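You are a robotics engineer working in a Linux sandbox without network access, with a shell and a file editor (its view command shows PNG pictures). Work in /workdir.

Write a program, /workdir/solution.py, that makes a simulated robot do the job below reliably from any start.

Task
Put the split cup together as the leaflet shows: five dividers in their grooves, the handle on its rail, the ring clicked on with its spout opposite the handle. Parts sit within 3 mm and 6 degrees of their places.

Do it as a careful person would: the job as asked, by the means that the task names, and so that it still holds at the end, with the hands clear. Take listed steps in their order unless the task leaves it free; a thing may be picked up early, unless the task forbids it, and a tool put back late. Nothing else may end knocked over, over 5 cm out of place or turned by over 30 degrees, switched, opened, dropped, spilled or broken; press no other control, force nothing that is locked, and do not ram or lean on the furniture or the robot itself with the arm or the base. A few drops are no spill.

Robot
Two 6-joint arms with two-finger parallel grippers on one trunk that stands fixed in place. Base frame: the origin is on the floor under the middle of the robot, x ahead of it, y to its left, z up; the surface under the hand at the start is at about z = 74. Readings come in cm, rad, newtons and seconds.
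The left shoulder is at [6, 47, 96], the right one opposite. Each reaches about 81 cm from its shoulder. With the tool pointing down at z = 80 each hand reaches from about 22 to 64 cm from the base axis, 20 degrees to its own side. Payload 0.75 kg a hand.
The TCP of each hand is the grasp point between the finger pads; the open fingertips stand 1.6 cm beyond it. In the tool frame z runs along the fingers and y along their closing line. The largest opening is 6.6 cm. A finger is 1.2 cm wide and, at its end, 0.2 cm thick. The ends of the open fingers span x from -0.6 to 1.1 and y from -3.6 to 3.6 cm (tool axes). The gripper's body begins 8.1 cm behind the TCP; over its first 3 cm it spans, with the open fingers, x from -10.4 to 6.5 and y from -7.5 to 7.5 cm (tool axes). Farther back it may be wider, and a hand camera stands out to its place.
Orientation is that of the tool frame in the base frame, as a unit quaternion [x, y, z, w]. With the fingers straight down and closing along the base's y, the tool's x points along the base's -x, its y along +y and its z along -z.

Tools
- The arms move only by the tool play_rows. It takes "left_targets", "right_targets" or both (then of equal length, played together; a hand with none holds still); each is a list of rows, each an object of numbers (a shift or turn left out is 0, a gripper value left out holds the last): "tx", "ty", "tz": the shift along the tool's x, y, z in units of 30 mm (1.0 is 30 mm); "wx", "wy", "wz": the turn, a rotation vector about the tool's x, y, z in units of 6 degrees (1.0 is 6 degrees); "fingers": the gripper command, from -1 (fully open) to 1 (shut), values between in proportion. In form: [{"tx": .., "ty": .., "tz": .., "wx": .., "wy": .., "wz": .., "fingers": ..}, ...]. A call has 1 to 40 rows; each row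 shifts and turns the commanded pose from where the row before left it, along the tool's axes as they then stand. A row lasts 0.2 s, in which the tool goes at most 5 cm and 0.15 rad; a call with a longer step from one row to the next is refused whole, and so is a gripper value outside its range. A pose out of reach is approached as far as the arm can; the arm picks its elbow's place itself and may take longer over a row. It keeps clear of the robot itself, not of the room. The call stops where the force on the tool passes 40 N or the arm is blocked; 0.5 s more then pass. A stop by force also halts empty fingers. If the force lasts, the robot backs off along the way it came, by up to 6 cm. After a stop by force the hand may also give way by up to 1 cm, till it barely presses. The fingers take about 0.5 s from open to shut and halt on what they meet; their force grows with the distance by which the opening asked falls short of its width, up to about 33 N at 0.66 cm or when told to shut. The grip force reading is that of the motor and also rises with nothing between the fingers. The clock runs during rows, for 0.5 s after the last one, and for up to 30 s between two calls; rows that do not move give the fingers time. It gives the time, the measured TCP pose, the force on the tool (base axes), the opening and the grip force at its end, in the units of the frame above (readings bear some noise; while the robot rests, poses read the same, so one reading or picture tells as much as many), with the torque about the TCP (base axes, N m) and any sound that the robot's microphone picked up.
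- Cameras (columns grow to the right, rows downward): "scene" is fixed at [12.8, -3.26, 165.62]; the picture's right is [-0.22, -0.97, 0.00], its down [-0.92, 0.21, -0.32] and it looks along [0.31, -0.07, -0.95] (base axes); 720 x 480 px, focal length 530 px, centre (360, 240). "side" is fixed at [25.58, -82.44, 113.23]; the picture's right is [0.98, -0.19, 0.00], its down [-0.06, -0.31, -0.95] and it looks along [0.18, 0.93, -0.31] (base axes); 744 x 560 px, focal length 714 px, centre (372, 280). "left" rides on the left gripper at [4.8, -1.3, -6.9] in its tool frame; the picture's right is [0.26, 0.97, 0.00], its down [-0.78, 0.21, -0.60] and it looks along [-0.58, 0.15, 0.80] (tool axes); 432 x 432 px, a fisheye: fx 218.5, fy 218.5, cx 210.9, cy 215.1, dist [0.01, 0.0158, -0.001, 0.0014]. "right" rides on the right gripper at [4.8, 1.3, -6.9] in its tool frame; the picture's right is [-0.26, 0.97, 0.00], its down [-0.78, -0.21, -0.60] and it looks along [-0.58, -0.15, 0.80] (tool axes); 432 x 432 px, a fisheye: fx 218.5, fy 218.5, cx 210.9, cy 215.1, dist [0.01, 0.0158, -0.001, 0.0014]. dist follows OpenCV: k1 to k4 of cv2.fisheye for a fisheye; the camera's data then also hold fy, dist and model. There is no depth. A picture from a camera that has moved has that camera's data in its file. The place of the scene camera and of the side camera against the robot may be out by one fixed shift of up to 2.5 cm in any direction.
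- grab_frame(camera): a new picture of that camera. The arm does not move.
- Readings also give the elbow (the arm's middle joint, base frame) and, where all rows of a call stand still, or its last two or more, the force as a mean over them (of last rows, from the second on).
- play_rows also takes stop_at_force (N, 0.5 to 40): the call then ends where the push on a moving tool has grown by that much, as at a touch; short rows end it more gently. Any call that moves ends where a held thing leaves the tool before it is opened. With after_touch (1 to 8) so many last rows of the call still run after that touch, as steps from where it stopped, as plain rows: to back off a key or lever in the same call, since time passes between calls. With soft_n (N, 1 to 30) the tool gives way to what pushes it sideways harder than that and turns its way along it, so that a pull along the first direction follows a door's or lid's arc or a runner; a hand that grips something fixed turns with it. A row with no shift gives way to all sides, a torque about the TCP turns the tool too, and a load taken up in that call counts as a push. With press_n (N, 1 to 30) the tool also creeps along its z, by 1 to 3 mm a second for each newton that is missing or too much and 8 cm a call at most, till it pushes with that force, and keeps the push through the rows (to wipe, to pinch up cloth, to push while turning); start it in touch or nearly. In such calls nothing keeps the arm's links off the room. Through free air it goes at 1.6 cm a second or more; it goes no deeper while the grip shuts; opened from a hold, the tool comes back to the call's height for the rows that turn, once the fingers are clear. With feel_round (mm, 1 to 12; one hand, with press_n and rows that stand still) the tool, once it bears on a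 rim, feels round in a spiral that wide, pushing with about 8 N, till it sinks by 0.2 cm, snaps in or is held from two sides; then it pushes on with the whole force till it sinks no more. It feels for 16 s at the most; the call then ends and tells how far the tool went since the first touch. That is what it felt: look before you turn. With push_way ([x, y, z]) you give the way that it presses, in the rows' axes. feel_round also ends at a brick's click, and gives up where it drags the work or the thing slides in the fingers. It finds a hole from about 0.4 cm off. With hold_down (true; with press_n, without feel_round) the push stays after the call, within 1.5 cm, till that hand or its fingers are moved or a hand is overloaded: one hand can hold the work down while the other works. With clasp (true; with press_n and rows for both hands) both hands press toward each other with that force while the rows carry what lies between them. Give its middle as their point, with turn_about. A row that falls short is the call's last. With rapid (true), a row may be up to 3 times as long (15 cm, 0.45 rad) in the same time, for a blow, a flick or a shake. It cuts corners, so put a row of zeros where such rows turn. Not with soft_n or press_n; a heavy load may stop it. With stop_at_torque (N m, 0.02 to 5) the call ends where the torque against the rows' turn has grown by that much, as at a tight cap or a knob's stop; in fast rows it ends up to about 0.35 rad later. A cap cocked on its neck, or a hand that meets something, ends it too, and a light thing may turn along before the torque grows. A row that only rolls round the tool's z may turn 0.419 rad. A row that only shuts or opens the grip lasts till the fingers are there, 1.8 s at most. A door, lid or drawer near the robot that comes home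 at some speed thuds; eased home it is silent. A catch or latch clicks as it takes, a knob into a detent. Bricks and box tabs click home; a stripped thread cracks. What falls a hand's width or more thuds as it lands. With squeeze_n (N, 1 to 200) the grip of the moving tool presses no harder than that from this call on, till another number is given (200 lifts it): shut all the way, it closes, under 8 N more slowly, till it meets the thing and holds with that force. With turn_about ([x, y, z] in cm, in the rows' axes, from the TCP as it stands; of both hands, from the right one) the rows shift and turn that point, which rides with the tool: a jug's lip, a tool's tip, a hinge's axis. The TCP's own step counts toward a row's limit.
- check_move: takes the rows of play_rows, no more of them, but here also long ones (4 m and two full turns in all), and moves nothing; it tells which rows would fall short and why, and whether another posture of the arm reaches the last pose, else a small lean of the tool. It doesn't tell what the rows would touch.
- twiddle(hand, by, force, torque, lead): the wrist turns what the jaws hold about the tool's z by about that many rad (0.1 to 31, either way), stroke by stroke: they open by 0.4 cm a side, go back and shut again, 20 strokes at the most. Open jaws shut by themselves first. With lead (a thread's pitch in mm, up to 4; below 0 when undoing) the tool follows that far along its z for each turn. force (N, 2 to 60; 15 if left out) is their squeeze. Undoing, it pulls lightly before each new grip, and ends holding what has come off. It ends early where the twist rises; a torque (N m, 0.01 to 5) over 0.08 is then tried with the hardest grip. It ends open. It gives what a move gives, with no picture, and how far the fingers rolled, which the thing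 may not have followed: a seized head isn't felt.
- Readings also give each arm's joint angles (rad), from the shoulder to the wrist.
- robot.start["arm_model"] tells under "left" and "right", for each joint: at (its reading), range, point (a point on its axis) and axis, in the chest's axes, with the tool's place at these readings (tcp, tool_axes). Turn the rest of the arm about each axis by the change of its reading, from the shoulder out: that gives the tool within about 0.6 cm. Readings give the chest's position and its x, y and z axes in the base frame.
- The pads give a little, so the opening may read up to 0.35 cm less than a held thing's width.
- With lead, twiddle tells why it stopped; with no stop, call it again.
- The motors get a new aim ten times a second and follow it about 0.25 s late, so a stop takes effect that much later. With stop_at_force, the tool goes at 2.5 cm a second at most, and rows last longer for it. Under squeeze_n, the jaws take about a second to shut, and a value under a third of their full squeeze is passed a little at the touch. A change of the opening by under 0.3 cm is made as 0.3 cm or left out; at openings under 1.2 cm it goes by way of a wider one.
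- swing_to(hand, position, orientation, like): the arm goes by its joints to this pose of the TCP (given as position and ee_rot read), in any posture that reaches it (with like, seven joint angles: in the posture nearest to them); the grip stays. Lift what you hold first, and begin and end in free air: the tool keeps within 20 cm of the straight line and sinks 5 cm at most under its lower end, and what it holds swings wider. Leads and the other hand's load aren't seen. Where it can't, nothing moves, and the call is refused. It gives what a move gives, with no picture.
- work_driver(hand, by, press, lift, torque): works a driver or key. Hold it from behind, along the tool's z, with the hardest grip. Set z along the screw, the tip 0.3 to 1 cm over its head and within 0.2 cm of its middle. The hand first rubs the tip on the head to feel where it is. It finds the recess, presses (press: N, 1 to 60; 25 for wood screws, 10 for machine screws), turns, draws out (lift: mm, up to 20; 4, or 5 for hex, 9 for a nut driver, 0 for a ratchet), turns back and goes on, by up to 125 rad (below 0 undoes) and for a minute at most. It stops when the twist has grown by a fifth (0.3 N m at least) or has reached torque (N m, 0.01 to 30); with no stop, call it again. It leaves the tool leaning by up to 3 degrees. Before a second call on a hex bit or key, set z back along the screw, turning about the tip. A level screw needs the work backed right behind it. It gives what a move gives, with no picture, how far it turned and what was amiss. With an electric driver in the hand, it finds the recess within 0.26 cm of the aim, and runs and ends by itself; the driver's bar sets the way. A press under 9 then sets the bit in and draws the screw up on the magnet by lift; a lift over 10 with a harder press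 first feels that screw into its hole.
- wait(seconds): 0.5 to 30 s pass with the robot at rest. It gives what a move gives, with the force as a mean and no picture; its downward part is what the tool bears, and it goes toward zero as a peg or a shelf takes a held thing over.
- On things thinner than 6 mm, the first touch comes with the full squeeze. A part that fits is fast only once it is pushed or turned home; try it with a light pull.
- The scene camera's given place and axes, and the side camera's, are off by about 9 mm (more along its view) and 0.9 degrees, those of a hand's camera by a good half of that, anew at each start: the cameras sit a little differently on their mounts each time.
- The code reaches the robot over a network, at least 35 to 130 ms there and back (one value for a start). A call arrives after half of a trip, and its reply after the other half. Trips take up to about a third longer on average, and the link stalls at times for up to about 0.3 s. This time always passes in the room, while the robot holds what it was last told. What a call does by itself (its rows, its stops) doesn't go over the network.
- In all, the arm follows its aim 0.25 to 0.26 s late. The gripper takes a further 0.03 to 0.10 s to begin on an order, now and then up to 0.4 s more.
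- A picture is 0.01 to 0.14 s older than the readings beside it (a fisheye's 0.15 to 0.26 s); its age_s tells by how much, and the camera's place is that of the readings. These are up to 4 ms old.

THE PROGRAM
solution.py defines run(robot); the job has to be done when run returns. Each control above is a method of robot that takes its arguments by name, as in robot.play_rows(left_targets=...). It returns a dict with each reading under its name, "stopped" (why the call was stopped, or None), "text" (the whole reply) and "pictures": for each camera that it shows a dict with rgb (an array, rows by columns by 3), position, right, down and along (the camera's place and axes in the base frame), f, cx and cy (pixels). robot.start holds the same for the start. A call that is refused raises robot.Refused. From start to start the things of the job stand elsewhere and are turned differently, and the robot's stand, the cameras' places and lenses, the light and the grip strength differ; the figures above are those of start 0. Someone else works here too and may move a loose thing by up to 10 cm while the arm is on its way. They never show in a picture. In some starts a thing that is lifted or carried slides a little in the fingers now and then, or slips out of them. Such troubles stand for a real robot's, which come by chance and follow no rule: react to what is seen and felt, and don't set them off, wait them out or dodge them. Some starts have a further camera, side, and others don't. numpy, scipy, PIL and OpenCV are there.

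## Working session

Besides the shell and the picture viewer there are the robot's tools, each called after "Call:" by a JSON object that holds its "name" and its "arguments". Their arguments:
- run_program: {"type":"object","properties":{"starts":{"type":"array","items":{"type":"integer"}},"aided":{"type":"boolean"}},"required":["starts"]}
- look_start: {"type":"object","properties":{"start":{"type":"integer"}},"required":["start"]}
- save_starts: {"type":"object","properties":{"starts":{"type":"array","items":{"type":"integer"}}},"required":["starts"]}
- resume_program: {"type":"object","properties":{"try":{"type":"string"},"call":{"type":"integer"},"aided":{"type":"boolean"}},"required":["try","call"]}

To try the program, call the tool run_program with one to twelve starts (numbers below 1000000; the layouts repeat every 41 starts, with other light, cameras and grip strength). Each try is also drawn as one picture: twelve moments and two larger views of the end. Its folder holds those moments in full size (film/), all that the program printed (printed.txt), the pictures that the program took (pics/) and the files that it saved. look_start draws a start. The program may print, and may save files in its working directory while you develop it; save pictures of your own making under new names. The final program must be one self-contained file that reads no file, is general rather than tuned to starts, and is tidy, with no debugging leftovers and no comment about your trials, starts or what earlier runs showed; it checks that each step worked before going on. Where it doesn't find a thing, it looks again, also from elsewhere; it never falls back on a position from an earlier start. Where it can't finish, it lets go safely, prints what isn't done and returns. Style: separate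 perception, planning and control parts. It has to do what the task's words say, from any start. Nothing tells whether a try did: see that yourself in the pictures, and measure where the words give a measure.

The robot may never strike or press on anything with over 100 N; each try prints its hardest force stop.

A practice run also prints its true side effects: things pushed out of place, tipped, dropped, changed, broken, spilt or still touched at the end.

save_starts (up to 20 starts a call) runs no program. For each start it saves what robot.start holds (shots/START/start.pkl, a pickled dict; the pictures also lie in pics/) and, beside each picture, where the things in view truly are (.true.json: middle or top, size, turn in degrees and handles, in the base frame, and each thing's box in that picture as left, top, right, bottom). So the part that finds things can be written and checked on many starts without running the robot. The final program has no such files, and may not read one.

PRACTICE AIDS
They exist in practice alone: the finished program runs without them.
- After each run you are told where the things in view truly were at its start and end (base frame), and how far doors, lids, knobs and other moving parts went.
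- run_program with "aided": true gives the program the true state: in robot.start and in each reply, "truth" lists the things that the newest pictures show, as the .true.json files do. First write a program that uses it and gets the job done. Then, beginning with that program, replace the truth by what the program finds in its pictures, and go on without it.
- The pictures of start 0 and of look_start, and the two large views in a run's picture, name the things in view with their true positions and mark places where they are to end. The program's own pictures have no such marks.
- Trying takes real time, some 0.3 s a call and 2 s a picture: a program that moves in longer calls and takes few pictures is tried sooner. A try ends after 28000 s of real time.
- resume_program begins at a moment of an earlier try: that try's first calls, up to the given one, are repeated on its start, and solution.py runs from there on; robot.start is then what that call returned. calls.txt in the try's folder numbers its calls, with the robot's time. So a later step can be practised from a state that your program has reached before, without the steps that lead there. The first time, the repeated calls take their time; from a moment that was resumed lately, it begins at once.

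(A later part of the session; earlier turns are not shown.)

```bash
cd /workdir; cat src/20_*
```

```text
# ======================================================================================
# Perception
# ======================================================================================

WOOD_TINT = np.array([0.22, -0.36])     # log(red / green), log(blue / green) of the table top
BLACK_LEVEL = 12.0
DISC = cv2.getStructuringElement(cv2.MORPH_ELLIPSE, (13, 13))


def tint_of(rgb):
    logs = np.log(rgb + BLACK_LEVEL)
    return np.stack([logs[..., 0] - logs[..., 1], logs[..., 2] - logs[..., 1]], -1)


class Picture:
    """A camera picture with its lens, its colours balanced so that the table looks standard."""

    def __init__(self, data, pose, gains=(1, 1, 1)):
        self.pose = pose
        self.focal, self.centre = np.array([data["f"], data.get("fy", data["f"])]), np.array([data["cx"], data["cy"]])
        self.fisheye = np.asarray(data["dist"], float) if data.get("model") == "fisheye" else None
        self.rgb = cv2.GaussianBlur(data["rgb"] * np.float32(gains), (0, 0), 0.6)
        self.blockers = []              # (shape, pose in the camera's frame) of what hides things
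        self._maps = {}

    def _stretch(self, angle):
        return np.polyval(np.r_[self.fisheye[::-1], 1], angle * angle)

    def project(self, points):
        """Pixels of points given in the camera's frame."""
        if self.fisheye is None:
            return points[..., :2] / np.maximum(points[..., 2:], 1e-3) * self.focal + self.centre
        radius = norm(points[..., :2]) + 1e-9
        angle = np.arctan2(radius, points[..., 2])
        return points[..., :2] * (angle * self._stretch(angle) / radius)[..., None] * self.focal + self.centre

    def rays(self, pixels):
        flat = (pixels - self.centre) / self.focal
        if self.fisheye is None:
            return unit(np.concatenate([flat, np.ones_like(flat[..., :1])], -1))
        angle = radius = norm(flat) + 1e-9
        for _ in range(8):
            angle = radius / self._stretch(angle)
        return np.concatenate([flat * (np.sin(angle) / radius)[..., None], np.cos(angle)[..., None]], -1)

    def on_level(self, pixels, height):
        """Where the pixels' rays meet a level plane, in the base frame."""
        rays, origin = self.rays(pixels) @ self.pose[:3, :3].T, self.pose[:3, 3]
        return origin + rays * ((height - origin[2]) / np.minimum(rays[..., 2:], -0.05))

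    def inside(self, pixels, margin=4):
        size = np.array(self.rgb.shape[1::-1])
        within = ((pixels > margin) & (pixels < size - 1 - margin)).all(-1)
        if self.fisheye is not None:
            within &= norm((pixels - self.centre) / self.focal) < 1.07
        return within

    def nearest_blocker(self, rays):
        depths = [shape.depth(pose, rays) for shape, pose in self.blockers]
        return np.min(depths + [np.full(rays.shape[:-1], np.inf)], axis=0)

    def pixel_grid(self, step):
        height, width = self.rgb.shape[:2]
        return np.stack(np.meshgrid(np.arange(0, width, step), np.arange(0, height, step)), -1).astype(float)

    def table_gains(self):
        """Channel gains that give the table top its standard colour."""
        pixels = self.pixel_grid(3)
        spots, rgb = self.on_level(pixels, TABLE), self.rgb[::3, ::3]
        chosen = self.inside(pixels) & (np.abs(spots[..., 0] - 42) < 16) & (np.abs(spots[..., 1]) < 45)
        chosen &= (rgb[..., 0] > 0.4 * np.percentile(rgb[..., 0], 85)) & (tint_of(rgb)[..., 1] < -0.15)
        if chosen.sum() < 200:
            return np.ones(3)
        green = 150.0
        standard = (green + BLACK_LEVEL) * np.exp([WOOD_TINT[0], 0, WOOD_TINT[1]]) - BLACK_LEVEL
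        return standard / np.median(rgb[chosen], axis=0)

    def likeness(self, colour):
        """For each pixel, from 0 to 1, how much it looks like this colour."""
        if not self._maps:
            red, blue = np.moveaxis(tint_of(self.rgb), -1, 0)
            light, pale = self.rgb.max(-1), self.rgb.min(-1)
            lit = soft_step(light, 32, 8)
            self._maps = {
                "teal": soft_step(red, -0.12, -0.15) * soft_step(blue, 0.33, -0.1) * lit,
                "blue": soft_step(blue, 0.0, 0.25) * lit,
                "red": soft_step(red, 0.6, 0.15) * lit,
                "yellow": soft_step(blue, -0.7, -0.4) * soft_step(red, 0.6, -0.1) * lit,
                "white": soft_step(blue, -0.24, 0.06) * soft_step(blue, 0.25, -0.06)
                * soft_step(np.abs(red), 0.25, -0.06) * soft_step(light, 70, 15),
                "wood": soft_step(np.abs(blue - WOOD_TINT[1] + 0.1), 0.27, -0.04)
                * soft_step(np.abs(red - WOOD_TINT[0]), 0.16, -0.04) * soft_step(light, 75, 10),
                "black": soft_step(light, 70, -20),
                "pale": pale,
                "vivid": light - pale,
                "rim": soft_step(np.log(pale + 20) - np.log(cv2.morphologyEx(pale, cv2.MORPH_OPEN, DISC) + 20), 0.2, 0.1)
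                * soft_step(blue, -0.3, 0.08),
            }
            self._maps["not teal"] = 1 - self._maps["teal"]
            self._maps["not wood"] = (1 - self._maps["wood"]) * soft_step(light, 70, 15)
        return self._maps[colour]


def sample(image, pixels):
    """The image at fractional pixels, which come as a 2-D array of points."""
    pixels = pixels.astype(np.float32)
    return cv2.remap(image, pixels[..., 0], pixels[..., 1], cv2.INTER_CUBIC, borderMode=cv2.BORDER_REPLICATE)


@dataclass
class Traces:
    """Points on lines of a shape, as the picture would show them."""
    points: np.ndarray
    pixels: np.ndarray
    normals: np.ndarray

    def __getitem__(self, chosen):
        return Traces(self.points[chosen], self.pixels[chosen], self.normals[chosen])

    def __len__(self):
        return len(self.points)

    def across(self, offsets):
        """Pixels at these distances across each line."""
        return self.pixels[:, None] + np.atleast_2d(offsets)[..., None] * self.normals[:, None]


def trace(picture, shape, pose, points, tangents, margin=3.0):
    """The points of a shape that nothing hides; its pose is given in the camera's frame."""
    spots = apply(pose, points)
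    pixels = picture.project(spots)
    along = picture.project(apply(pose, points + 0.01 * tangents)) - pixels
    lines = Traces(points, pixels, unit(along[:, ::-1]) * [1, -1])
    end_on = norm(along) < 0.0012 * picture.focal[0] / norm(spots)
    lines = lines[picture.inside(pixels) & ~end_on & (shape.depth(pose, unit(spots)) > norm(spots) - 0.08)]
    free = picture.nearest_blocker(picture.rays(lines.across([-margin, 0, margin]))).min(1)
    return lines[free > norm(apply(pose, lines.points)) - 0.1]


def outline(picture, shape, pose, stride=1):
    """The visible outline of a shape, with normals that point out of it."""
    lines = trace(picture, shape, pose, shape.points[::stride], shape.tangents[::stride])
    covered = np.isfinite(shape.depth(pose, picture.rays(lines.across([-2.5, -0.3, 0.3, 2.5]))))
    ahead, behind = ~covered[:, 2:].any(1), ~covered[:, :2].any(1)
    lines.normals[behind] *= -1
    return lines[ahead != behind]


@dataclass
class Cues:
    """For each traced point, places across its line where the picture shows such a line."""
    lines: Traces
    offsets: np.ndarray
    scores: np.ndarray
    noise: float = 1.0


SCAN_STEP = 0.5


def scan_offsets(reach):
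    return np.arange(-reach - SCAN_STEP, reach + 1.5 * SCAN_STEP, SCAN_STEP)


def peaks(lines, offsets, response, score, noise=1.0):
    """The local maxima of a response across each line, to a fraction of a pixel."""
    before, here, after = response[:, :-2], response[:, 1:-1], response[:, 2:]
    is_peak = (here > before) & (here >= after)
    fraction = 0.5 * (before - after) / np.minimum(before - 2 * here + after, -1e-9)
    return Cues(lines, offsets[1:-1] + SCAN_STEP * fraction.clip(-1, 1), is_peak * score[:, 1:-1], noise)


def outline_cues(picture, shape, pose, reach):
    """Places where the shape's colour ends."""
    lines = outline(picture, shape, pose)
    if not len(lines):
        return []
    offsets, likeness = scan_offsets(reach), picture.likeness(shape.colour)
    change = norm(sample(picture.rgb, lines.across(offsets + 0.6)) - sample(picture.rgb, lines.across(offsets - 0.6)))
    ending = sample(likeness, lines.across(offsets - 1.4)) - sample(likeness, lines.across(offsets + 1.8))
    return [peaks(lines, offsets, change, soft_step(ending, 0.25, 0.15) * change / (change + 8))]


def rim_cues(picture, pose, reach):
    """Places where the cup's bright rim ends, on its outside and on its inside."""
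    offsets, pale, found = scan_offsets(reach), picture.likeness("pale"), []
    for radius, outward in ((CUP_RADIUS, 1.01), (CUP_BORE, 0.99)):
        lines = trace(picture, CUP, pose, *circle(radius, CUP_HEIGHT, 0.3))
        if len(lines):
            away = picture.project(apply(pose, lines.points * [outward, outward, 1])) - lines.pixels
            lines.normals *= np.sign((away * lines.normals).sum(1))[:, None]
            drop = sample(pale, lines.across(offsets - 0.6)) - sample(pale, lines.across(offsets + 0.6))
            on_rim = sample(picture.likeness("rim"), lines.across(offsets - 1.2))
            found.append(peaks(lines, offsets, drop, on_rim * drop.clip(0) / (np.abs(drop) + 10)))
    return found


def groove_points(grooves):
    return np.array([(end * RIB_END[colour], side * GROOVE_OFFSET[colour], z)
                     for colour, side in grooves for end in BOTH for z in np.arange(3.0, 7.5, 0.4)]).reshape(-1, 3)


def faces_camera(points, pose):
    """Which groove points the camera sees from the front; only there does a groove show as a dark line."""
    toward = inverse(pose)[:3, 3] - points
    ahead = -toward[:, 0] * np.sign(points[:, 0])
    return ahead > np.maximum(1.3 * np.abs(toward[:, 1]), 0.2 * toward[:, 2])


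def groove_depth(picture, middles, ribs):
    """How clearly the picture shows a dark line between two light ribs that have dark gaps beside them."""
    def shade(steps):
        return np.mean([np.log(sample(picture.likeness("pale"), middles + step * ribs) + 20) for step in steps], axis=0)

    return shade(BOTH) - np.maximum(shade([0]), shade([-2.6, 2.6]))


def groove_cues(picture, pose, reach, grooves):
    points = groove_points(grooves)
    points = points[faces_camera(points, pose)]
    lines = trace(picture, CUP, pose, points, np.tile(Z, (len(points), 1)))
    if not len(lines):
        return []
    offsets = scan_offsets(reach)
    rib = ((picture.project(apply(pose, lines.points + 0.27 * Y)) - lines.pixels) * lines.normals).sum(1)
    depth = groove_depth(picture, lines.across(offsets), (rib[:, None] * lines.normals)[:, None])
    return [peaks(lines, offsets, depth, depth.clip(0) / (np.abs(depth) + 0.05), noise=1.5)]


def top_cues(picture, shape, pose, reach):
    """Places where a divider's top edge shows as a vivid line; its faces only mirror what is round them."""
    along = np.arange(0.15, RIB_END[shape.colour], 0.3)
    points = np.array([(end * x, 0, DIVIDER_HEIGHT) for x in along for end in BOTH])
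    lines = trace(picture, shape, pose, points, np.tile(X, (len(points), 1)))
    if not len(lines):
        return []
    offsets, vivid = scan_offsets(reach), picture.likeness("vivid")
    half = np.abs(((picture.project(apply(pose, lines.points + DIVIDER_THICKNESS / 2 * Y)) - lines.pixels) * lines.normals).sum(1))
    before, here, after = (sample(vivid, lines.across(offsets + side * (half[:, None] + 1.5))) for side in (-1, 0, 1))
    ridge = here - (before + after) / 2
    coloured = sample(picture.likeness(shape.colour), lines.across(offsets))
    return [peaks(lines, offsets, ridge, soft_step(coloured, 0.35, 0.15) * ridge.clip(0) / (np.abs(ridge) + 5))]


def part_cues(picture, shape, pose, reach):
    """Lines of a part that sits in the cup."""
    return (top_cues if shape in DIVIDERS.values() else outline_cues)(picture, shape, pose, reach)


def cup_cues(picture, pose, reach, empty_grooves, parts):
    """The cup's rim, its empty grooves and the parts that it holds."""
    others = picture.blockers
    placed = [(shape, pose @ seat) for shape, seat in parts]
    picture.blockers = others + placed
    found = rim_cues(picture, pose, reach) + groove_cues(picture, pose, reach, empty_grooves)
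    for index, (shape, seat) in enumerate(parts):
        picture.blockers = others + [(CUP, pose)] + placed[:index] + placed[index + 1:]
        for cues in part_cues(picture, shape, pose @ seat, reach):
            cues.lines.points, cues.noise = apply(seat, cues.lines.points), 1.5
            found.append(cues)
    picture.blockers = others
    return found


CUP_WALL = Shape("white", CUP.solids[:1])
CUP_YAWS = np.arange(360) * DEG


def cup_yaw_votes(picture, pose, empty_grooves, parts):
    """The evidence for each further turn of a cup whose rim is known."""
    turns = np.array([pose @ turn(Z, yaw) for yaw in CUP_YAWS])

    def seen(points):
        spots = np.asarray(points) @ turns[:, :3, :3].transpose(0, 2, 1) + turns[:, None, :3, 3]
        pixels, rays = picture.project(spots), unit(spots)
        free = np.minimum(CUP_WALL.depth(pose, rays), picture.nearest_blocker(rays)) > norm(spots) - 0.1
        return pixels, free & picture.inside(pixels)

    votes = np.zeros(len(CUP_YAWS))
    if empty_grooves:
        points = groove_points(empty_grooves)
        pixels, visible = seen(points)
        visible &= np.array([faces_camera(points, turned) for turned in turns])
        depth = groove_depth(picture, pixels, seen(points + 0.27 * Y)[0] - pixels)
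        votes += (np.tanh(depth / 0.1) * visible).sum(1) / 20
    for shape, seat in parts:
        if shape is not RING:
            top = apply(seat, shape.filling([shape.high[2] - 0.1], 0.5))
            pixels, visible = seen(top)
            votes += 2 * ((sample(picture.likeness(shape.colour), pixels) - 0.3) * visible).mean(1)
    rail = [(x, y, 1.2) for x in (6.05, 6.25) for y in np.arange(-1, 1.1, 0.25)]
    rail += [(5.8, y, z) for y in np.arange(-0.6, 0.7, 0.2) for z in (4.0, 5.5, 7.0)]
    pixels, visible = seen(rail)
    unlike_wood = sample(picture.likeness("not wood"), pixels) * visible
    beside = np.maximum(np.roll(unlike_wood, 25, 0), np.roll(unlike_wood, -25, 0))
    visible &= np.roll(visible, 25, 0) & np.roll(visible, -25, 0)
    return votes + 3 * ((unlike_wood - beside - 0.1) * visible).mean(1)


def lead_of(votes):
    """How far the best turn is ahead of all turns that aren't near it."""
    ranked = np.roll(votes, -votes.argmax())
    return ranked[0] - ranked[8:-7].max()


def candidates(picture, marks, centre, radius, yaws, count=1, allowed=None):
    """Upright poses on the table, best first, at which a thing's marks fall on their colours.

    marks: pairs of a colour and points, at a few heights, in the thing's frame.
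    allowed: tells for points of the table whether the thing may stand there.
    """
    cell = 0.25
    pad = int(max(norm(points[:, :2]).max() for _, points in marks) / cell) + 2
    size = 2 * int(radius / cell) + 1
    steps = cell * (np.arange(size + 2 * pad) - size // 2 - pad)
    ground = np.stack(np.meshgrid(steps + centre[0], steps + centre[1], [TABLE], indexing="ij"), -1)[:, :, 0]
    layers = {}
    for colour, height in {(colour, z) for colour, points in marks for z in points[:, 2]}:
        pixels = picture.project(apply(inverse(picture.pose), ground + height * Z))
        shown = np.maximum(picture.likeness(colour), 0.3 * picture.likeness("black"))
        layer = np.where(picture.inside(pixels), sample(shown, pixels), np.float32(0.25))
        layers[colour, height] = cv2.GaussianBlur(layer + cv2.dilate(layer, np.ones((3, 3))), (0, 0), 0.8) / 2
    scores = np.zeros((len(yaws), size, size), np.float32)
    for score, yaw in zip(scores, yaws):
        for colour, points in marks:
            for (i, j), height in zip(np.rint(apply(turn(Z, yaw), points)[:, :2] / cell).astype(int) + pad, points[:, 2]):
                score += layers[colour, height][i:i + size, j:j + size]
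    scores /= sum(len(points) for _, points in marks)
    if allowed:
        scores *= allowed(ground[pad:-pad, pad:-pad])
    found = []
    for _ in range(count):
        k, i, j = np.unravel_index(scores.argmax(), scores.shape)
        found.append((float(scores[k, i, j]), upright(*ground[i + pad, j + pad], yaws[k])))
        scores[np.abs(wrap(yaws - yaws[k])) < 35 * DEG, max(i - 10, 0):i + 11, max(j - 10, 0):j + 11] = 0
    return found


CUP_MARKS = [("rim", circle((CUP_RADIUS + CUP_BORE) / 2, CUP_HEIGHT, 0.4)[0])]
HANDLE_MARKS = [("teal", HANDLE.filling([0.3, 2.0, 3.7, 5.5], 0.48)), ("not teal", circle(4.6, 3.0, 1.0)[0])]
RING_MARKS = [("teal", RING.filling([1.02, 1.5], 0.55))]
LEAFLET_MARKS = [
    ("not wood", np.array([(x, -9.65 + 0.53 * z, z) for z in (0.8, 4, 8, 12) for x in np.linspace(-20.2, 20.2, 12)])),
    ("wood", np.array([(x, -10.6, 0) for x in np.linspace(-20, 20, 24)]
                      + [(22.2 * side, y, 0) for side in BOTH for y in np.arange(-10, -6, 0.5)]))]


def rack_marks(slots):
    return [(colour, DIVIDERS[colour].filling([4.0, 6.0, 7.6], 1.0) + (0, RACK_PITCH * slot, RACK_FLOOR))
            for colour, slot in slots]


def table_outline(picture):
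    """The convex patch of the table that the picture shows."""
    wood = cv2.morphologyEx((picture.likeness("wood") > 0.5).astype(np.uint8), cv2.MORPH_OPEN, np.ones((7, 7)))
    patches = cv2.findContours(wood, cv2.RETR_EXTERNAL, cv2.CHAIN_APPROX_SIMPLE)[0]
    spots = picture.on_level(max(patches, key=cv2.contourArea)[:, 0].astype(float), TABLE)
    return Convex(np.vstack([spots - 100 * Z, spots + 100 * Z]))


@dataclass
class Fit:
    """A shape's pose in the camera's frame, and how well the picture bears it out."""
    pose: np.ndarray
    information: np.ndarray     # inverse covariance of a twist about the pivot, from the picture alone
    support: float              # share of the expected lines that were found
    count: int                  # number of points found

    def merit(self):
        return self.support * self.count / (self.count + 10)

    def is_sound(self):
        return self.support > 0.55 and self.count >= 25


def fit(picture, shape, guess, slack, reach=8.0, cues=None, prior=None):
    """Moves a shape from a guess till its lines lie on the picture's.

    slack: the standard deviations of the prior pose (the guess, unless given), as a twist about the pivot.
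    """
    pivot, pose = shift(*shape.pivot), guess
    prior = guess if prior is None else prior
    stiffness = np.diag(np.asarray(slack, float) ** -2.0)
    result = Fit(guess, np.zeros((6, 6)), 0.0, 0)
    for stage_reach in [r for r in (reach, reach / 2) if r > 3] + [3.0, 2.0]:
        found = cues(picture, pose, stage_reach) if cues else outline_cues(picture, shape, pose, stage_reach)
        if not found:
            return result
        points, pixels, normals = (np.vstack([getattr(c.lines, key) for c in found])
                                   for key in ("points", "pixels", "normals"))
        offsets, scores = np.vstack([c.offsets for c in found]), np.vstack([c.scores for c in found])
        noise = np.concatenate([np.full(len(c.lines), c.noise) for c in found])
        rows = np.arange(len(points))

        def across(trial):
            return ((picture.project(apply(trial, points)) - pixels) * normals).sum(1)

        for spread in np.geomspace(stage_reach * 0.7, max(0.6, stage_reach / 6), 6):
            now = across(pose)
            rating = scores * np.exp(-0.25 * ((offsets - now[:, None]) / spread) ** 2)
            best = rating.argmax(1)
            error = offsets[rows, best] - now
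            weight = scores[rows, best] / (1 + (error / spread) ** 2) ** 2 / noise ** 2
            slope = np.stack([across(pose @ pivot @ from_twist(1e-4 * axis) @ inverse(pivot)) - now
                              for axis in np.eye(6)], 1) / 1e-4
            information = slope.T @ (slope * weight[:, None]) / (2 * spread) ** 2
            pull = slope.T @ (weight * error) / (2 * spread) ** 2
            strain = to_twist(inverse(prior @ pivot) @ pose @ pivot)
            step = np.linalg.solve(information + stiffness, pull - stiffness @ strain)
            pose = pose @ pivot @ from_twist(step) @ inverse(pivot)
        hits = (scores[rows, best] > 0.2) & (np.abs(error) < 1.2)
        result = Fit(pose, information, float(np.average(hits, weights=noise ** -2)), int(hits.sum()))
    return result
```

```bash
cd /workdir; cat src/30_* src/35_*
```

```text
# ======================================================================================
# Arm model and estimation
# ======================================================================================

SIDE = {"left": -1, "right": 1}
UPPER_ARM, FOREARM, HAND_LENGTH = np.array([6.0, 0, 30.0]), 30.0, 19.97
JOINT_LOW = np.array([-3.054, -1.815, 0.035, -3.054, -1.833, -3.054])
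JOINT_HIGH = np.array([3.054, 1.222, 3.107, 3.054, 2.199, 3.054])
POINTING_DOWN = frame(np.diag([-1.0, 1, -1]))


def shoulder(hand):
    return np.array([6.0, -47.0 * SIDE[hand], 96.0])


def links(hand, joints):
    """The frames after each joint, and last the tool's."""
    side = SIDE[hand]
    axes = (side * Z, Y, Y, side * Z, Y, side * Z)
    arms = (shoulder(hand), (0, 0, 0), UPPER_ARM, FOREARM * Z, (0, 0, 0), (0, 0, 0))
    frames = [np.eye(4)]
    for rotation, arm in zip(Rotation.from_rotvec(np.array(axes) * joints[:, None]).as_matrix(), arms):
        frames.append(frames[-1] @ frame(rotation, arm))
    return frames[1:] + [frames[-1] @ shift(z=HAND_LENGTH)]


def tool_pose(hand, joints):
    return links(hand, joints)[-1]


def joints_for(hand, pose):
    """Joint angles, elbow up, for a pose of the tool; a pose too far off gives a straight elbow."""
    side, upper = SIDE[hand], norm(UPPER_ARM)
    wrist = pose[:3, 3] - HAND_LENGTH * pose[:3, 2] - shoulder(hand)
    kink = np.arctan2(UPPER_ARM[0], UPPER_ARM[2])
    bend = np.arccos(np.clip((wrist @ wrist - upper ** 2 - FOREARM ** 2) / (2 * upper * FOREARM), -1, 1))
    azimuth = np.arctan2(wrist[1], wrist[0])
    lift = np.arctan2(norm(wrist[:2]), wrist[2]) - np.arctan2(FOREARM * np.sin(bend), upper + FOREARM * np.cos(bend))
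    rest = (turn(Z, azimuth) @ turn(Y, lift + bend))[:3, :3].T @ pose[:3, :3]
    return np.array([side * azimuth, lift - kink, bend + kink, side * np.arctan2(rest[1, 2], rest[0, 2]),
                     np.arccos(np.clip(rest[2, 2], -1, 1)), side * np.arctan2(rest[2, 1], -rest[2, 0])])


def nominal_mount(hand):
    """The hand camera's place in the tool's frame."""
    side = SIDE[hand]
    axes = np.array([[-0.2565 * side, 0.9665, 0], [-0.776, -0.206 * side, -0.596], [-0.5768, -0.153 * side, 0.8024]])
    return frame(Rotation.from_matrix(axes.T).as_matrix(), (4.79, 1.27 * side, -6.94))


def reading_error(hand, joints, errors):
    """True minus read joint angles: fixed offsets, and sag under the hand's weight."""
    frames = links(hand, joints)
    weight_at = apply(frames[5], 8 * Z)
    axes = (frames[1][:3, 1], frames[2][:3, 1], SIDE[hand] * frames[3][:3, 2], frames[4][:3, 1])
    torques = [np.cross(Z, weight_at - joint[:3, 3]) @ axis / 30 for joint, axis in zip(frames[1:], axes)]
    return errors[:6] + np.r_[0, errors[6:] * torques, 0]


class Estimator:
    """A Kalman filter over the reading errors of both arms and the poses of the things."""

    ERROR_SPREAD = np.array([0.025, 0.03, 0.03, 0.06, 0.06, 0.06, 0.015, 0.02, 0.02, 0.02])
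    FIT_FLOOR = np.array([0.03, 0.03, 0.03, 0.006, 0.006, 0.004])

    def __init__(self, things):
        self.errors = {hand: np.zeros(10) for hand in SIDE}
        self.mounts = {hand: nominal_mount(hand) for hand in SIDE}
        self.last_joints = {}
        sizes = [(hand, 10) for hand in SIDE] + [(thing, 6) for thing in things]
        ends = np.cumsum([size for _, size in sizes])
        self.slots = {key: np.arange(end - size, end) for (key, size), end in zip(sizes, ends)}
        self.things = things
        self.covariance = np.diag(np.r_[self.ERROR_SPREAD, self.ERROR_SPREAD, np.ones(6 * len(things))] ** 2)

    def true_pose(self, hand, joints, errors=None):
        """Where the tool truly is at these readings."""
        return tool_pose(hand, joints + reading_error(hand, joints, self.errors[hand] if errors is None else errors))

    def readings_for(self, hand, pose):
        """The joint readings at which the tool truly has this pose."""
        joints = wanted = joints_for(hand, pose)
        for _ in range(3):
            joints = wanted - reading_error(hand, joints, self.errors[hand])
        return joints

    def put(self, thing, pose, spread):
        """Forgets what was known of a thing's pose."""
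        slot = self.slots[thing]
        thing.pose = pose
        self.covariance[slot, :] = self.covariance[:, slot] = 0
        self.covariance[slot, slot] = np.square(spread)

    def loosen(self, thing, distance, angle):
        """Allows for the thing having slid on the table."""
        slot = self.slots[thing]
        self.covariance[slot, slot] += np.square([distance, distance, 0, 0, 0, angle])

    def moved_to(self, hand, joints):
        """What the model leaves out grows with the way that the arm has come."""
        way = np.abs(joints - self.last_joints.get(hand, joints))
        slot = self.slots[hand][:6]
        self.covariance[slot, slot] += (0.0002 + np.array([1, 1, 1, 2, 2, 2]) * 0.002 * min(norm(way), 1.5)) ** 2
        self.last_joints[hand] = joints

    def _linearised(self, hand, joints, thing):
        """The thing's pivot as the camera should see it, and how that varies with the state."""
        def seen(errors):
            return inverse(self.true_pose(hand, joints, errors) @ self.mounts[hand]) @ thing.pose @ shift(*thing.shape.pivot)

        expected, slope = seen(self.errors[hand]), np.zeros((6, len(self.covariance)))
        slope[:, self.slots[thing]] = np.eye(6)
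        for column, change in zip(self.slots[hand], 1e-5 * np.eye(10)):
            slope[:, column] = to_twist(inverse(expected) @ seen(self.errors[hand] + change)) / 1e-5
        return expected, slope

    def doubt(self, hand, joints, thing):
        """Standard deviations of the thing's pose relative to the hand."""
        slope = self._linearised(hand, joints, thing)[1]
        return np.sqrt(np.diag(slope @ self.covariance @ slope.T))

    def observe(self, hand, joints, thing, found):
        """Takes in a fit from the hand's camera."""
        noise = np.linalg.inv(found.information + 1e-4 * np.eye(6)) + np.diag(self.FIT_FLOOR ** 2)
        taken = np.zeros(len(self.covariance))
        for attempt in range(4):
            expected, slope = self._linearised(hand, joints, thing)
            surprise = to_twist(inverse(expected) @ found.pose @ shift(*thing.shape.pivot)) + slope @ taken
            spread = slope @ self.covariance @ slope.T + noise
            if attempt == 0 and surprise @ np.linalg.solve(spread, surprise) > 40:
                self.loosen(thing, norm(surprise[:2]), abs(surprise[5]))
                continue
            gain = self.covariance @ slope.T @ np.linalg.inv(spread)
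            self._correct(gain @ surprise - taken)
            taken = gain @ surprise
        self.covariance -= gain @ spread @ gain.T

    def _correct(self, step):
        for hand in SIDE:
            self.errors[hand] += step[self.slots[hand]]
        for thing in self.things:
            if thing.pose is not None:
                thing.pose = thing.pose @ about(thing.shape.pivot, from_twist(step[self.slots[thing]]))


# ======================================================================================
# The scene and its tracking
# ======================================================================================

ALL_YAWS = np.arange(0, 360, 10) * DEG
STANDING = np.array([1.5, 1.5, 0.03, 0.004, 0.004, 0.2])     # doubt about a thing just found on the table
IN_RACK = np.array([1.0, 1.0, 0.08, 0.035, 0.004, 0.08])


@dataclass(eq=False)
class Thing:
    name: str
    shape: Shape
    marks: list = None
    pose: np.ndarray = None
    seen_close: bool = False    # a hand's camera has found it where it now stands
    seat: np.ndarray = None     # its place in the cup, once it is there
    slot: int = None            # a divider's place in the rack, while it is there
    held: bool = False


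class Scene:
    """What is known of the things on the table."""

    def __init__(self):
        self.cup = Thing("cup", CUP, CUP_MARKS)
        self.handle = Thing("handle", HANDLE, HANDLE_MARKS)
        self.ring = Thing("ring", RING, RING_MARKS)
        self.dividers = [Thing(colour + " divider", DIVIDERS[colour], slot=slot) for colour, slot in RACK_SLOTS]
        self.rack = Thing("rack", RACK)
        self.leaflet = Thing("leaflet", LEAFLET, LEAFLET_MARKS)
        self.table = None
        self.filled = {}        # groove: divider
        self.parts = self.dividers + [self.handle, self.ring]

    @property
    def empty_grooves(self):
        return [groove for groove in GROOVES if groove not in self.filled]

    @property
    def fitted(self):
        return [(part.shape, part.seat) for part in self.parts if part.seat is not None]

    @property
    def racked(self):
        return [(divider.shape.colour, divider.slot) for divider in self.dividers if divider.slot is not None]

    def place_of(self, thing):
        return thing.pose if thing.seat is None else self.cup.pose @ thing.seat

    def standing(self, *without):
        """Shapes and poses of all that isn't in a hand; leaving out the cup leaves out what it holds."""
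        things = [thing for thing in [self.cup, self.rack, self.leaflet] + self.parts
                  if thing.pose is not None and not thing.held and thing not in without]
        return [(thing.shape, self.place_of(thing)) for thing in things if thing.seat is None or self.cup in things]

    def is_vacant(self, spots, thing):
        """Which spots lie before the leaflet and under no other thing."""
        vacant = np.ones(spots.shape[:-1], bool)
        for shape, pose in self.standing(thing):
            local = apply(inverse(pose), spots + 0.9 * Z)
            vacant &= local[..., 1] < LEAFLET.low[1] + 3 if shape is LEAFLET else ~shape.hull.holds(local)
        return vacant


def slot_pose(rack_pose, slot):
    return rack_pose @ shift(0, RACK_PITCH * slot, RACK_FLOOR)


class Eyes:
    """Keeps the scene and the arms' errors up to date from pictures."""

    def __init__(self, robot, scene, estimator):
        self.robot, self.scene, self.estimator = robot, scene, estimator
        self.gains = {}

    def _grab(self, camera):
        return self.robot.grab_frame(camera=camera)["pictures"][camera]

    def overview(self, camera="scene"):
        data = self._grab(camera)
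        axes = Rotation.from_matrix(np.array([data["right"], data["down"], data["along"]]).T).as_matrix()
        pose = frame(axes, data["position"])
        return Picture(data, pose, Picture(data, pose).table_gains())

    def camera_pose(self, arm):
        return arm.pose @ self.estimator.mounts[arm.hand]

    def picture(self, arm):
        arm.rest()
        data, pose = self._grab(arm.hand), self.camera_pose(arm)
        self.estimator.moved_to(arm.hand, arm.joints)
        if arm.hand not in self.gains:
            self.gains[arm.hand] = Picture(data, pose).table_gains()
        return Picture(data, pose, self.gains[arm.hand])

    def calibrate(self, arm):
        """Finds the hand camera's place from the open fingers; tells whether they showed clearly."""
        found = fit(self.picture(arm), make_fingers(MAX_GAP), inverse(nominal_mount(arm.hand)),
                    [0.5, 0.5, 0.5, 0.01, 0.01, 0.01], reach=28)
        note('mount', arm.hand, found)  #D
        if found.support > 0.88:
            self.estimator.mounts[arm.hand] = inverse(found.pose)
        return found.support > 0.88

    def _set_up(self, picture, arm, thing):
        """Tells the picture where it was taken and what may hide the thing in it."""
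        picture.pose, tool = self.camera_pose(arm), inverse(self.estimator.mounts[arm.hand])
        picture.blockers = [(shape, inverse(picture.pose) @ pose) for shape, pose in self.scene.standing(thing)]
        picture.blockers.append((make_fingers(round(min(arm.gap, MAX_GAP), 1)), tool))
        if arm.load and arm.load is not thing:
            picture.blockers.append((arm.load.shape, tool @ arm.grip))

    def _fit(self, picture, thing, guess, slack, reach, prior=None):
        cues = None
        if thing is self.scene.cup:
            cues = functools.partial(cup_cues, empty_grooves=self.scene.empty_grooves, parts=self.scene.fitted)
        return fit(picture, thing.shape, guess, slack, reach, cues, prior)

    # ---- from the fixed cameras ----

    def spot_furniture(self, picture):
        self.scene.table = table_outline(picture)
        score, pose = candidates(picture, LEAFLET_MARKS, (70, -4), 30, np.arange(-130, -49, 2) * DEG)[0]
        self.scene.leaflet.pose = pose if score > 0.75 else None

    def spot(self, picture, thing):
        """Looks for a thing all over the table; tells whether it is there."""
        if thing is self.scene.rack:
            return self._find_rack(picture, (42, 10), 32, np.arange(-180, 0, 4) * DEG)
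        best = self._search(picture, thing, (42, -6), 40, [0.5, 0.5, 0.3, 0.01, 0.01, 0.2], 4)
        note('spot', thing.name, best)  #D
        if best.support < 0.5:
            return False
        self._settle_on(thing, picture.pose @ best.pose)
        thing.seen_close = False
        return True

    # ---- searching ----

    def _settle_on(self, thing, pose):
        self.estimator.put(thing, upright(*pose[:2, 3], TABLE, yaw_of(pose)), STANDING)

    def _find_rack(self, picture, centre, radius, yaws):
        score, pose = candidates(picture, rack_marks(self.scene.racked), centre, radius, yaws)[0]
        note('rack', round(score, 2), pose)  #D
        if score > 0.45:
            self.scene.rack.pose = pose
            for divider in self.scene.dividers:
                if divider.slot is not None:
                    self.estimator.put(divider, slot_pose(pose, divider.slot), IN_RACK)
        return score > 0.45

    def _search(self, picture, thing, centre, radius, slack, reach):
        """The best fit of a thing that stands on the table somewhere round a spot."""
        allowed = functools.partial(self.scene.is_vacant, thing=thing)
        if thing is not self.scene.cup:
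            guesses = candidates(picture, thing.marks, centre, radius, ALL_YAWS, 5, allowed)
            return max((self._fit(picture, thing, inverse(picture.pose) @ pose, slack, reach) for _, pose in guesses),
                       key=Fit.merit)
        yaws = np.array([0.0 if thing.pose is None else yaw_of(thing.pose)])
        rim = max((fit(picture, CUP, inverse(picture.pose) @ pose, slack[:5] + [0.001], reach, rim_cues)
                   for _, pose in candidates(picture, thing.marks, centre, radius, yaws, 3, allowed)), key=Fit.merit)
        rim.pose = self._turned(picture, rim.pose, np.inf if thing.pose is None else 25 * DEG)
        return self._fit(picture, thing, rim.pose, slack[:5] + [0.02], 3)

    def _turned(self, picture, pose, doubt):
        """The cup's pose with the turn that the picture speaks for most."""
        votes = cup_yaw_votes(picture, pose, self.scene.empty_grooves, self.scene.fitted)
        return pose @ turn(Z, CUP_YAWS[np.argmax(votes - 0.3 * (wrap(CUP_YAWS) / doubt) ** 2)])

    # ---- from a hand's camera ----

    def locate(self, arm, picture, thing):
        """Measures a thing that stands on the table or in the rack; tells whether the picture shows it."""
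        self._set_up(picture, arm, thing)
        found = self._track(arm, picture, thing) if thing.seen_close else None
        if found is None or found.support < 0.8:
            found = self._rediscover(arm, picture, thing, found)
        note('locate', thing.name, found, picture=picture, thing=thing, eyes=self)  #D
        if not found.is_sound():
            return False
        self.estimator.observe(arm.hand, arm.joints, thing, found)
        thing.seen_close = True
        return True

    def _track(self, arm, picture, thing):
        expected = inverse(picture.pose) @ thing.pose
        doubt = self.estimator.doubt(arm.hand, arm.joints, thing) + [0.08, 0.08, 0.05, 0.005, 0.005, 0.01]
        pixels = picture.focal[0] * norm(doubt[:2]) / norm(apply(expected, thing.shape.pivot))
        reach = float(np.clip(2.5 * pixels, 6, 14))
        if thing is self.scene.cup:
            rim = fit(picture, CUP, expected, np.r_[doubt[:5], 0.001], reach, rim_cues)
            if rim.is_sound():
                return self._fit(picture, thing, self._turned(picture, rim.pose, doubt[5] + 2 * DEG), doubt, 4)
        return self._fit(picture, thing, expected, doubt, reach)

    def _rediscover(self, arm, picture, thing, tracked):
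        """Searches round a thing's last place; keeps the tracked fit unless the search finds a better one."""
        slack = [1, 1, 1, 0.06, 0.06, 0.15]
        if thing.slot is None:
            found = self._search(picture, thing, thing.pose[:2, 3], 13, slack, 12)
        else:
            rack = self.scene.rack.pose
            yaws = yaw_of(rack) + np.arange(-42, 43, 3) * DEG
            score, rack = candidates(picture, rack_marks(self.scene.racked), rack[:2, 3], 13, yaws)[0]
            if tracked is None or not tracked.is_sound():
                self._find_rack(picture, rack[:2, 3], 1, np.array([yaw_of(rack)]))
                self._set_up(picture, arm, thing)
            found = self._fit(picture, thing, inverse(picture.pose) @ slot_pose(rack, thing.slot), slack, 12)
        if tracked is not None and tracked.is_sound():
            same = norm(apply(found.pose, thing.shape.pivot) - apply(tracked.pose, thing.shape.pivot)) < 0.4
            if found.merit() < tracked.merit() + 0.05 or (same and thing is self.scene.cup):
                return tracked
        if found.is_sound() and thing.slot is None:
            self._settle_on(thing, picture.pose @ found.pose)
        return found

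    def cup_votes(self, arm, picture):
        """The evidence for each turn of the cup in the base frame, by degrees."""
        self._set_up(picture, arm, self.scene.cup)
        pose = inverse(picture.pose) @ self.scene.cup.pose
        votes = cup_yaw_votes(picture, pose, self.scene.empty_grooves, self.scene.fitted)
        return np.roll(votes, round(yaw_of(self.scene.cup.pose) / DEG))

    def measure_grip(self, arm, picture):
        """Measures how the held thing sits in the fingers; tells whether the picture shows it."""
        thing, mount = arm.load, self.estimator.mounts[arm.hand]
        self._set_up(picture, arm, thing)
        across = np.abs(arm.grip[1, :3])
        slack = np.r_[0.5 - 0.4 * across, 0.03 + 0.12 * across]
        found = self._fit(picture, thing, inverse(mount) @ arm.grip, slack, 10)
        if found.support < 0.8:
            slides = [about((0, 0, 0.8), turn(Y, angle * DEG) @ shift(z=drop))
                      for angle in (-24, -12, 0, 12, 24) for drop in (0, 0.7)]
            others = [self._fit(picture, thing, inverse(mount) @ slide @ arm.grip, slack, 12) for slide in slides]
            best = max(others, key=Fit.merit)
            found = best if best.merit() > found.merit() + 0.05 else found
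        note('grip', thing.name, found, mount @ found.pose, picture=picture, thing=thing, eyes=self)  #D
        if found.is_sound():
            arm.grip = mount @ found.pose
        return found.is_sound()
```

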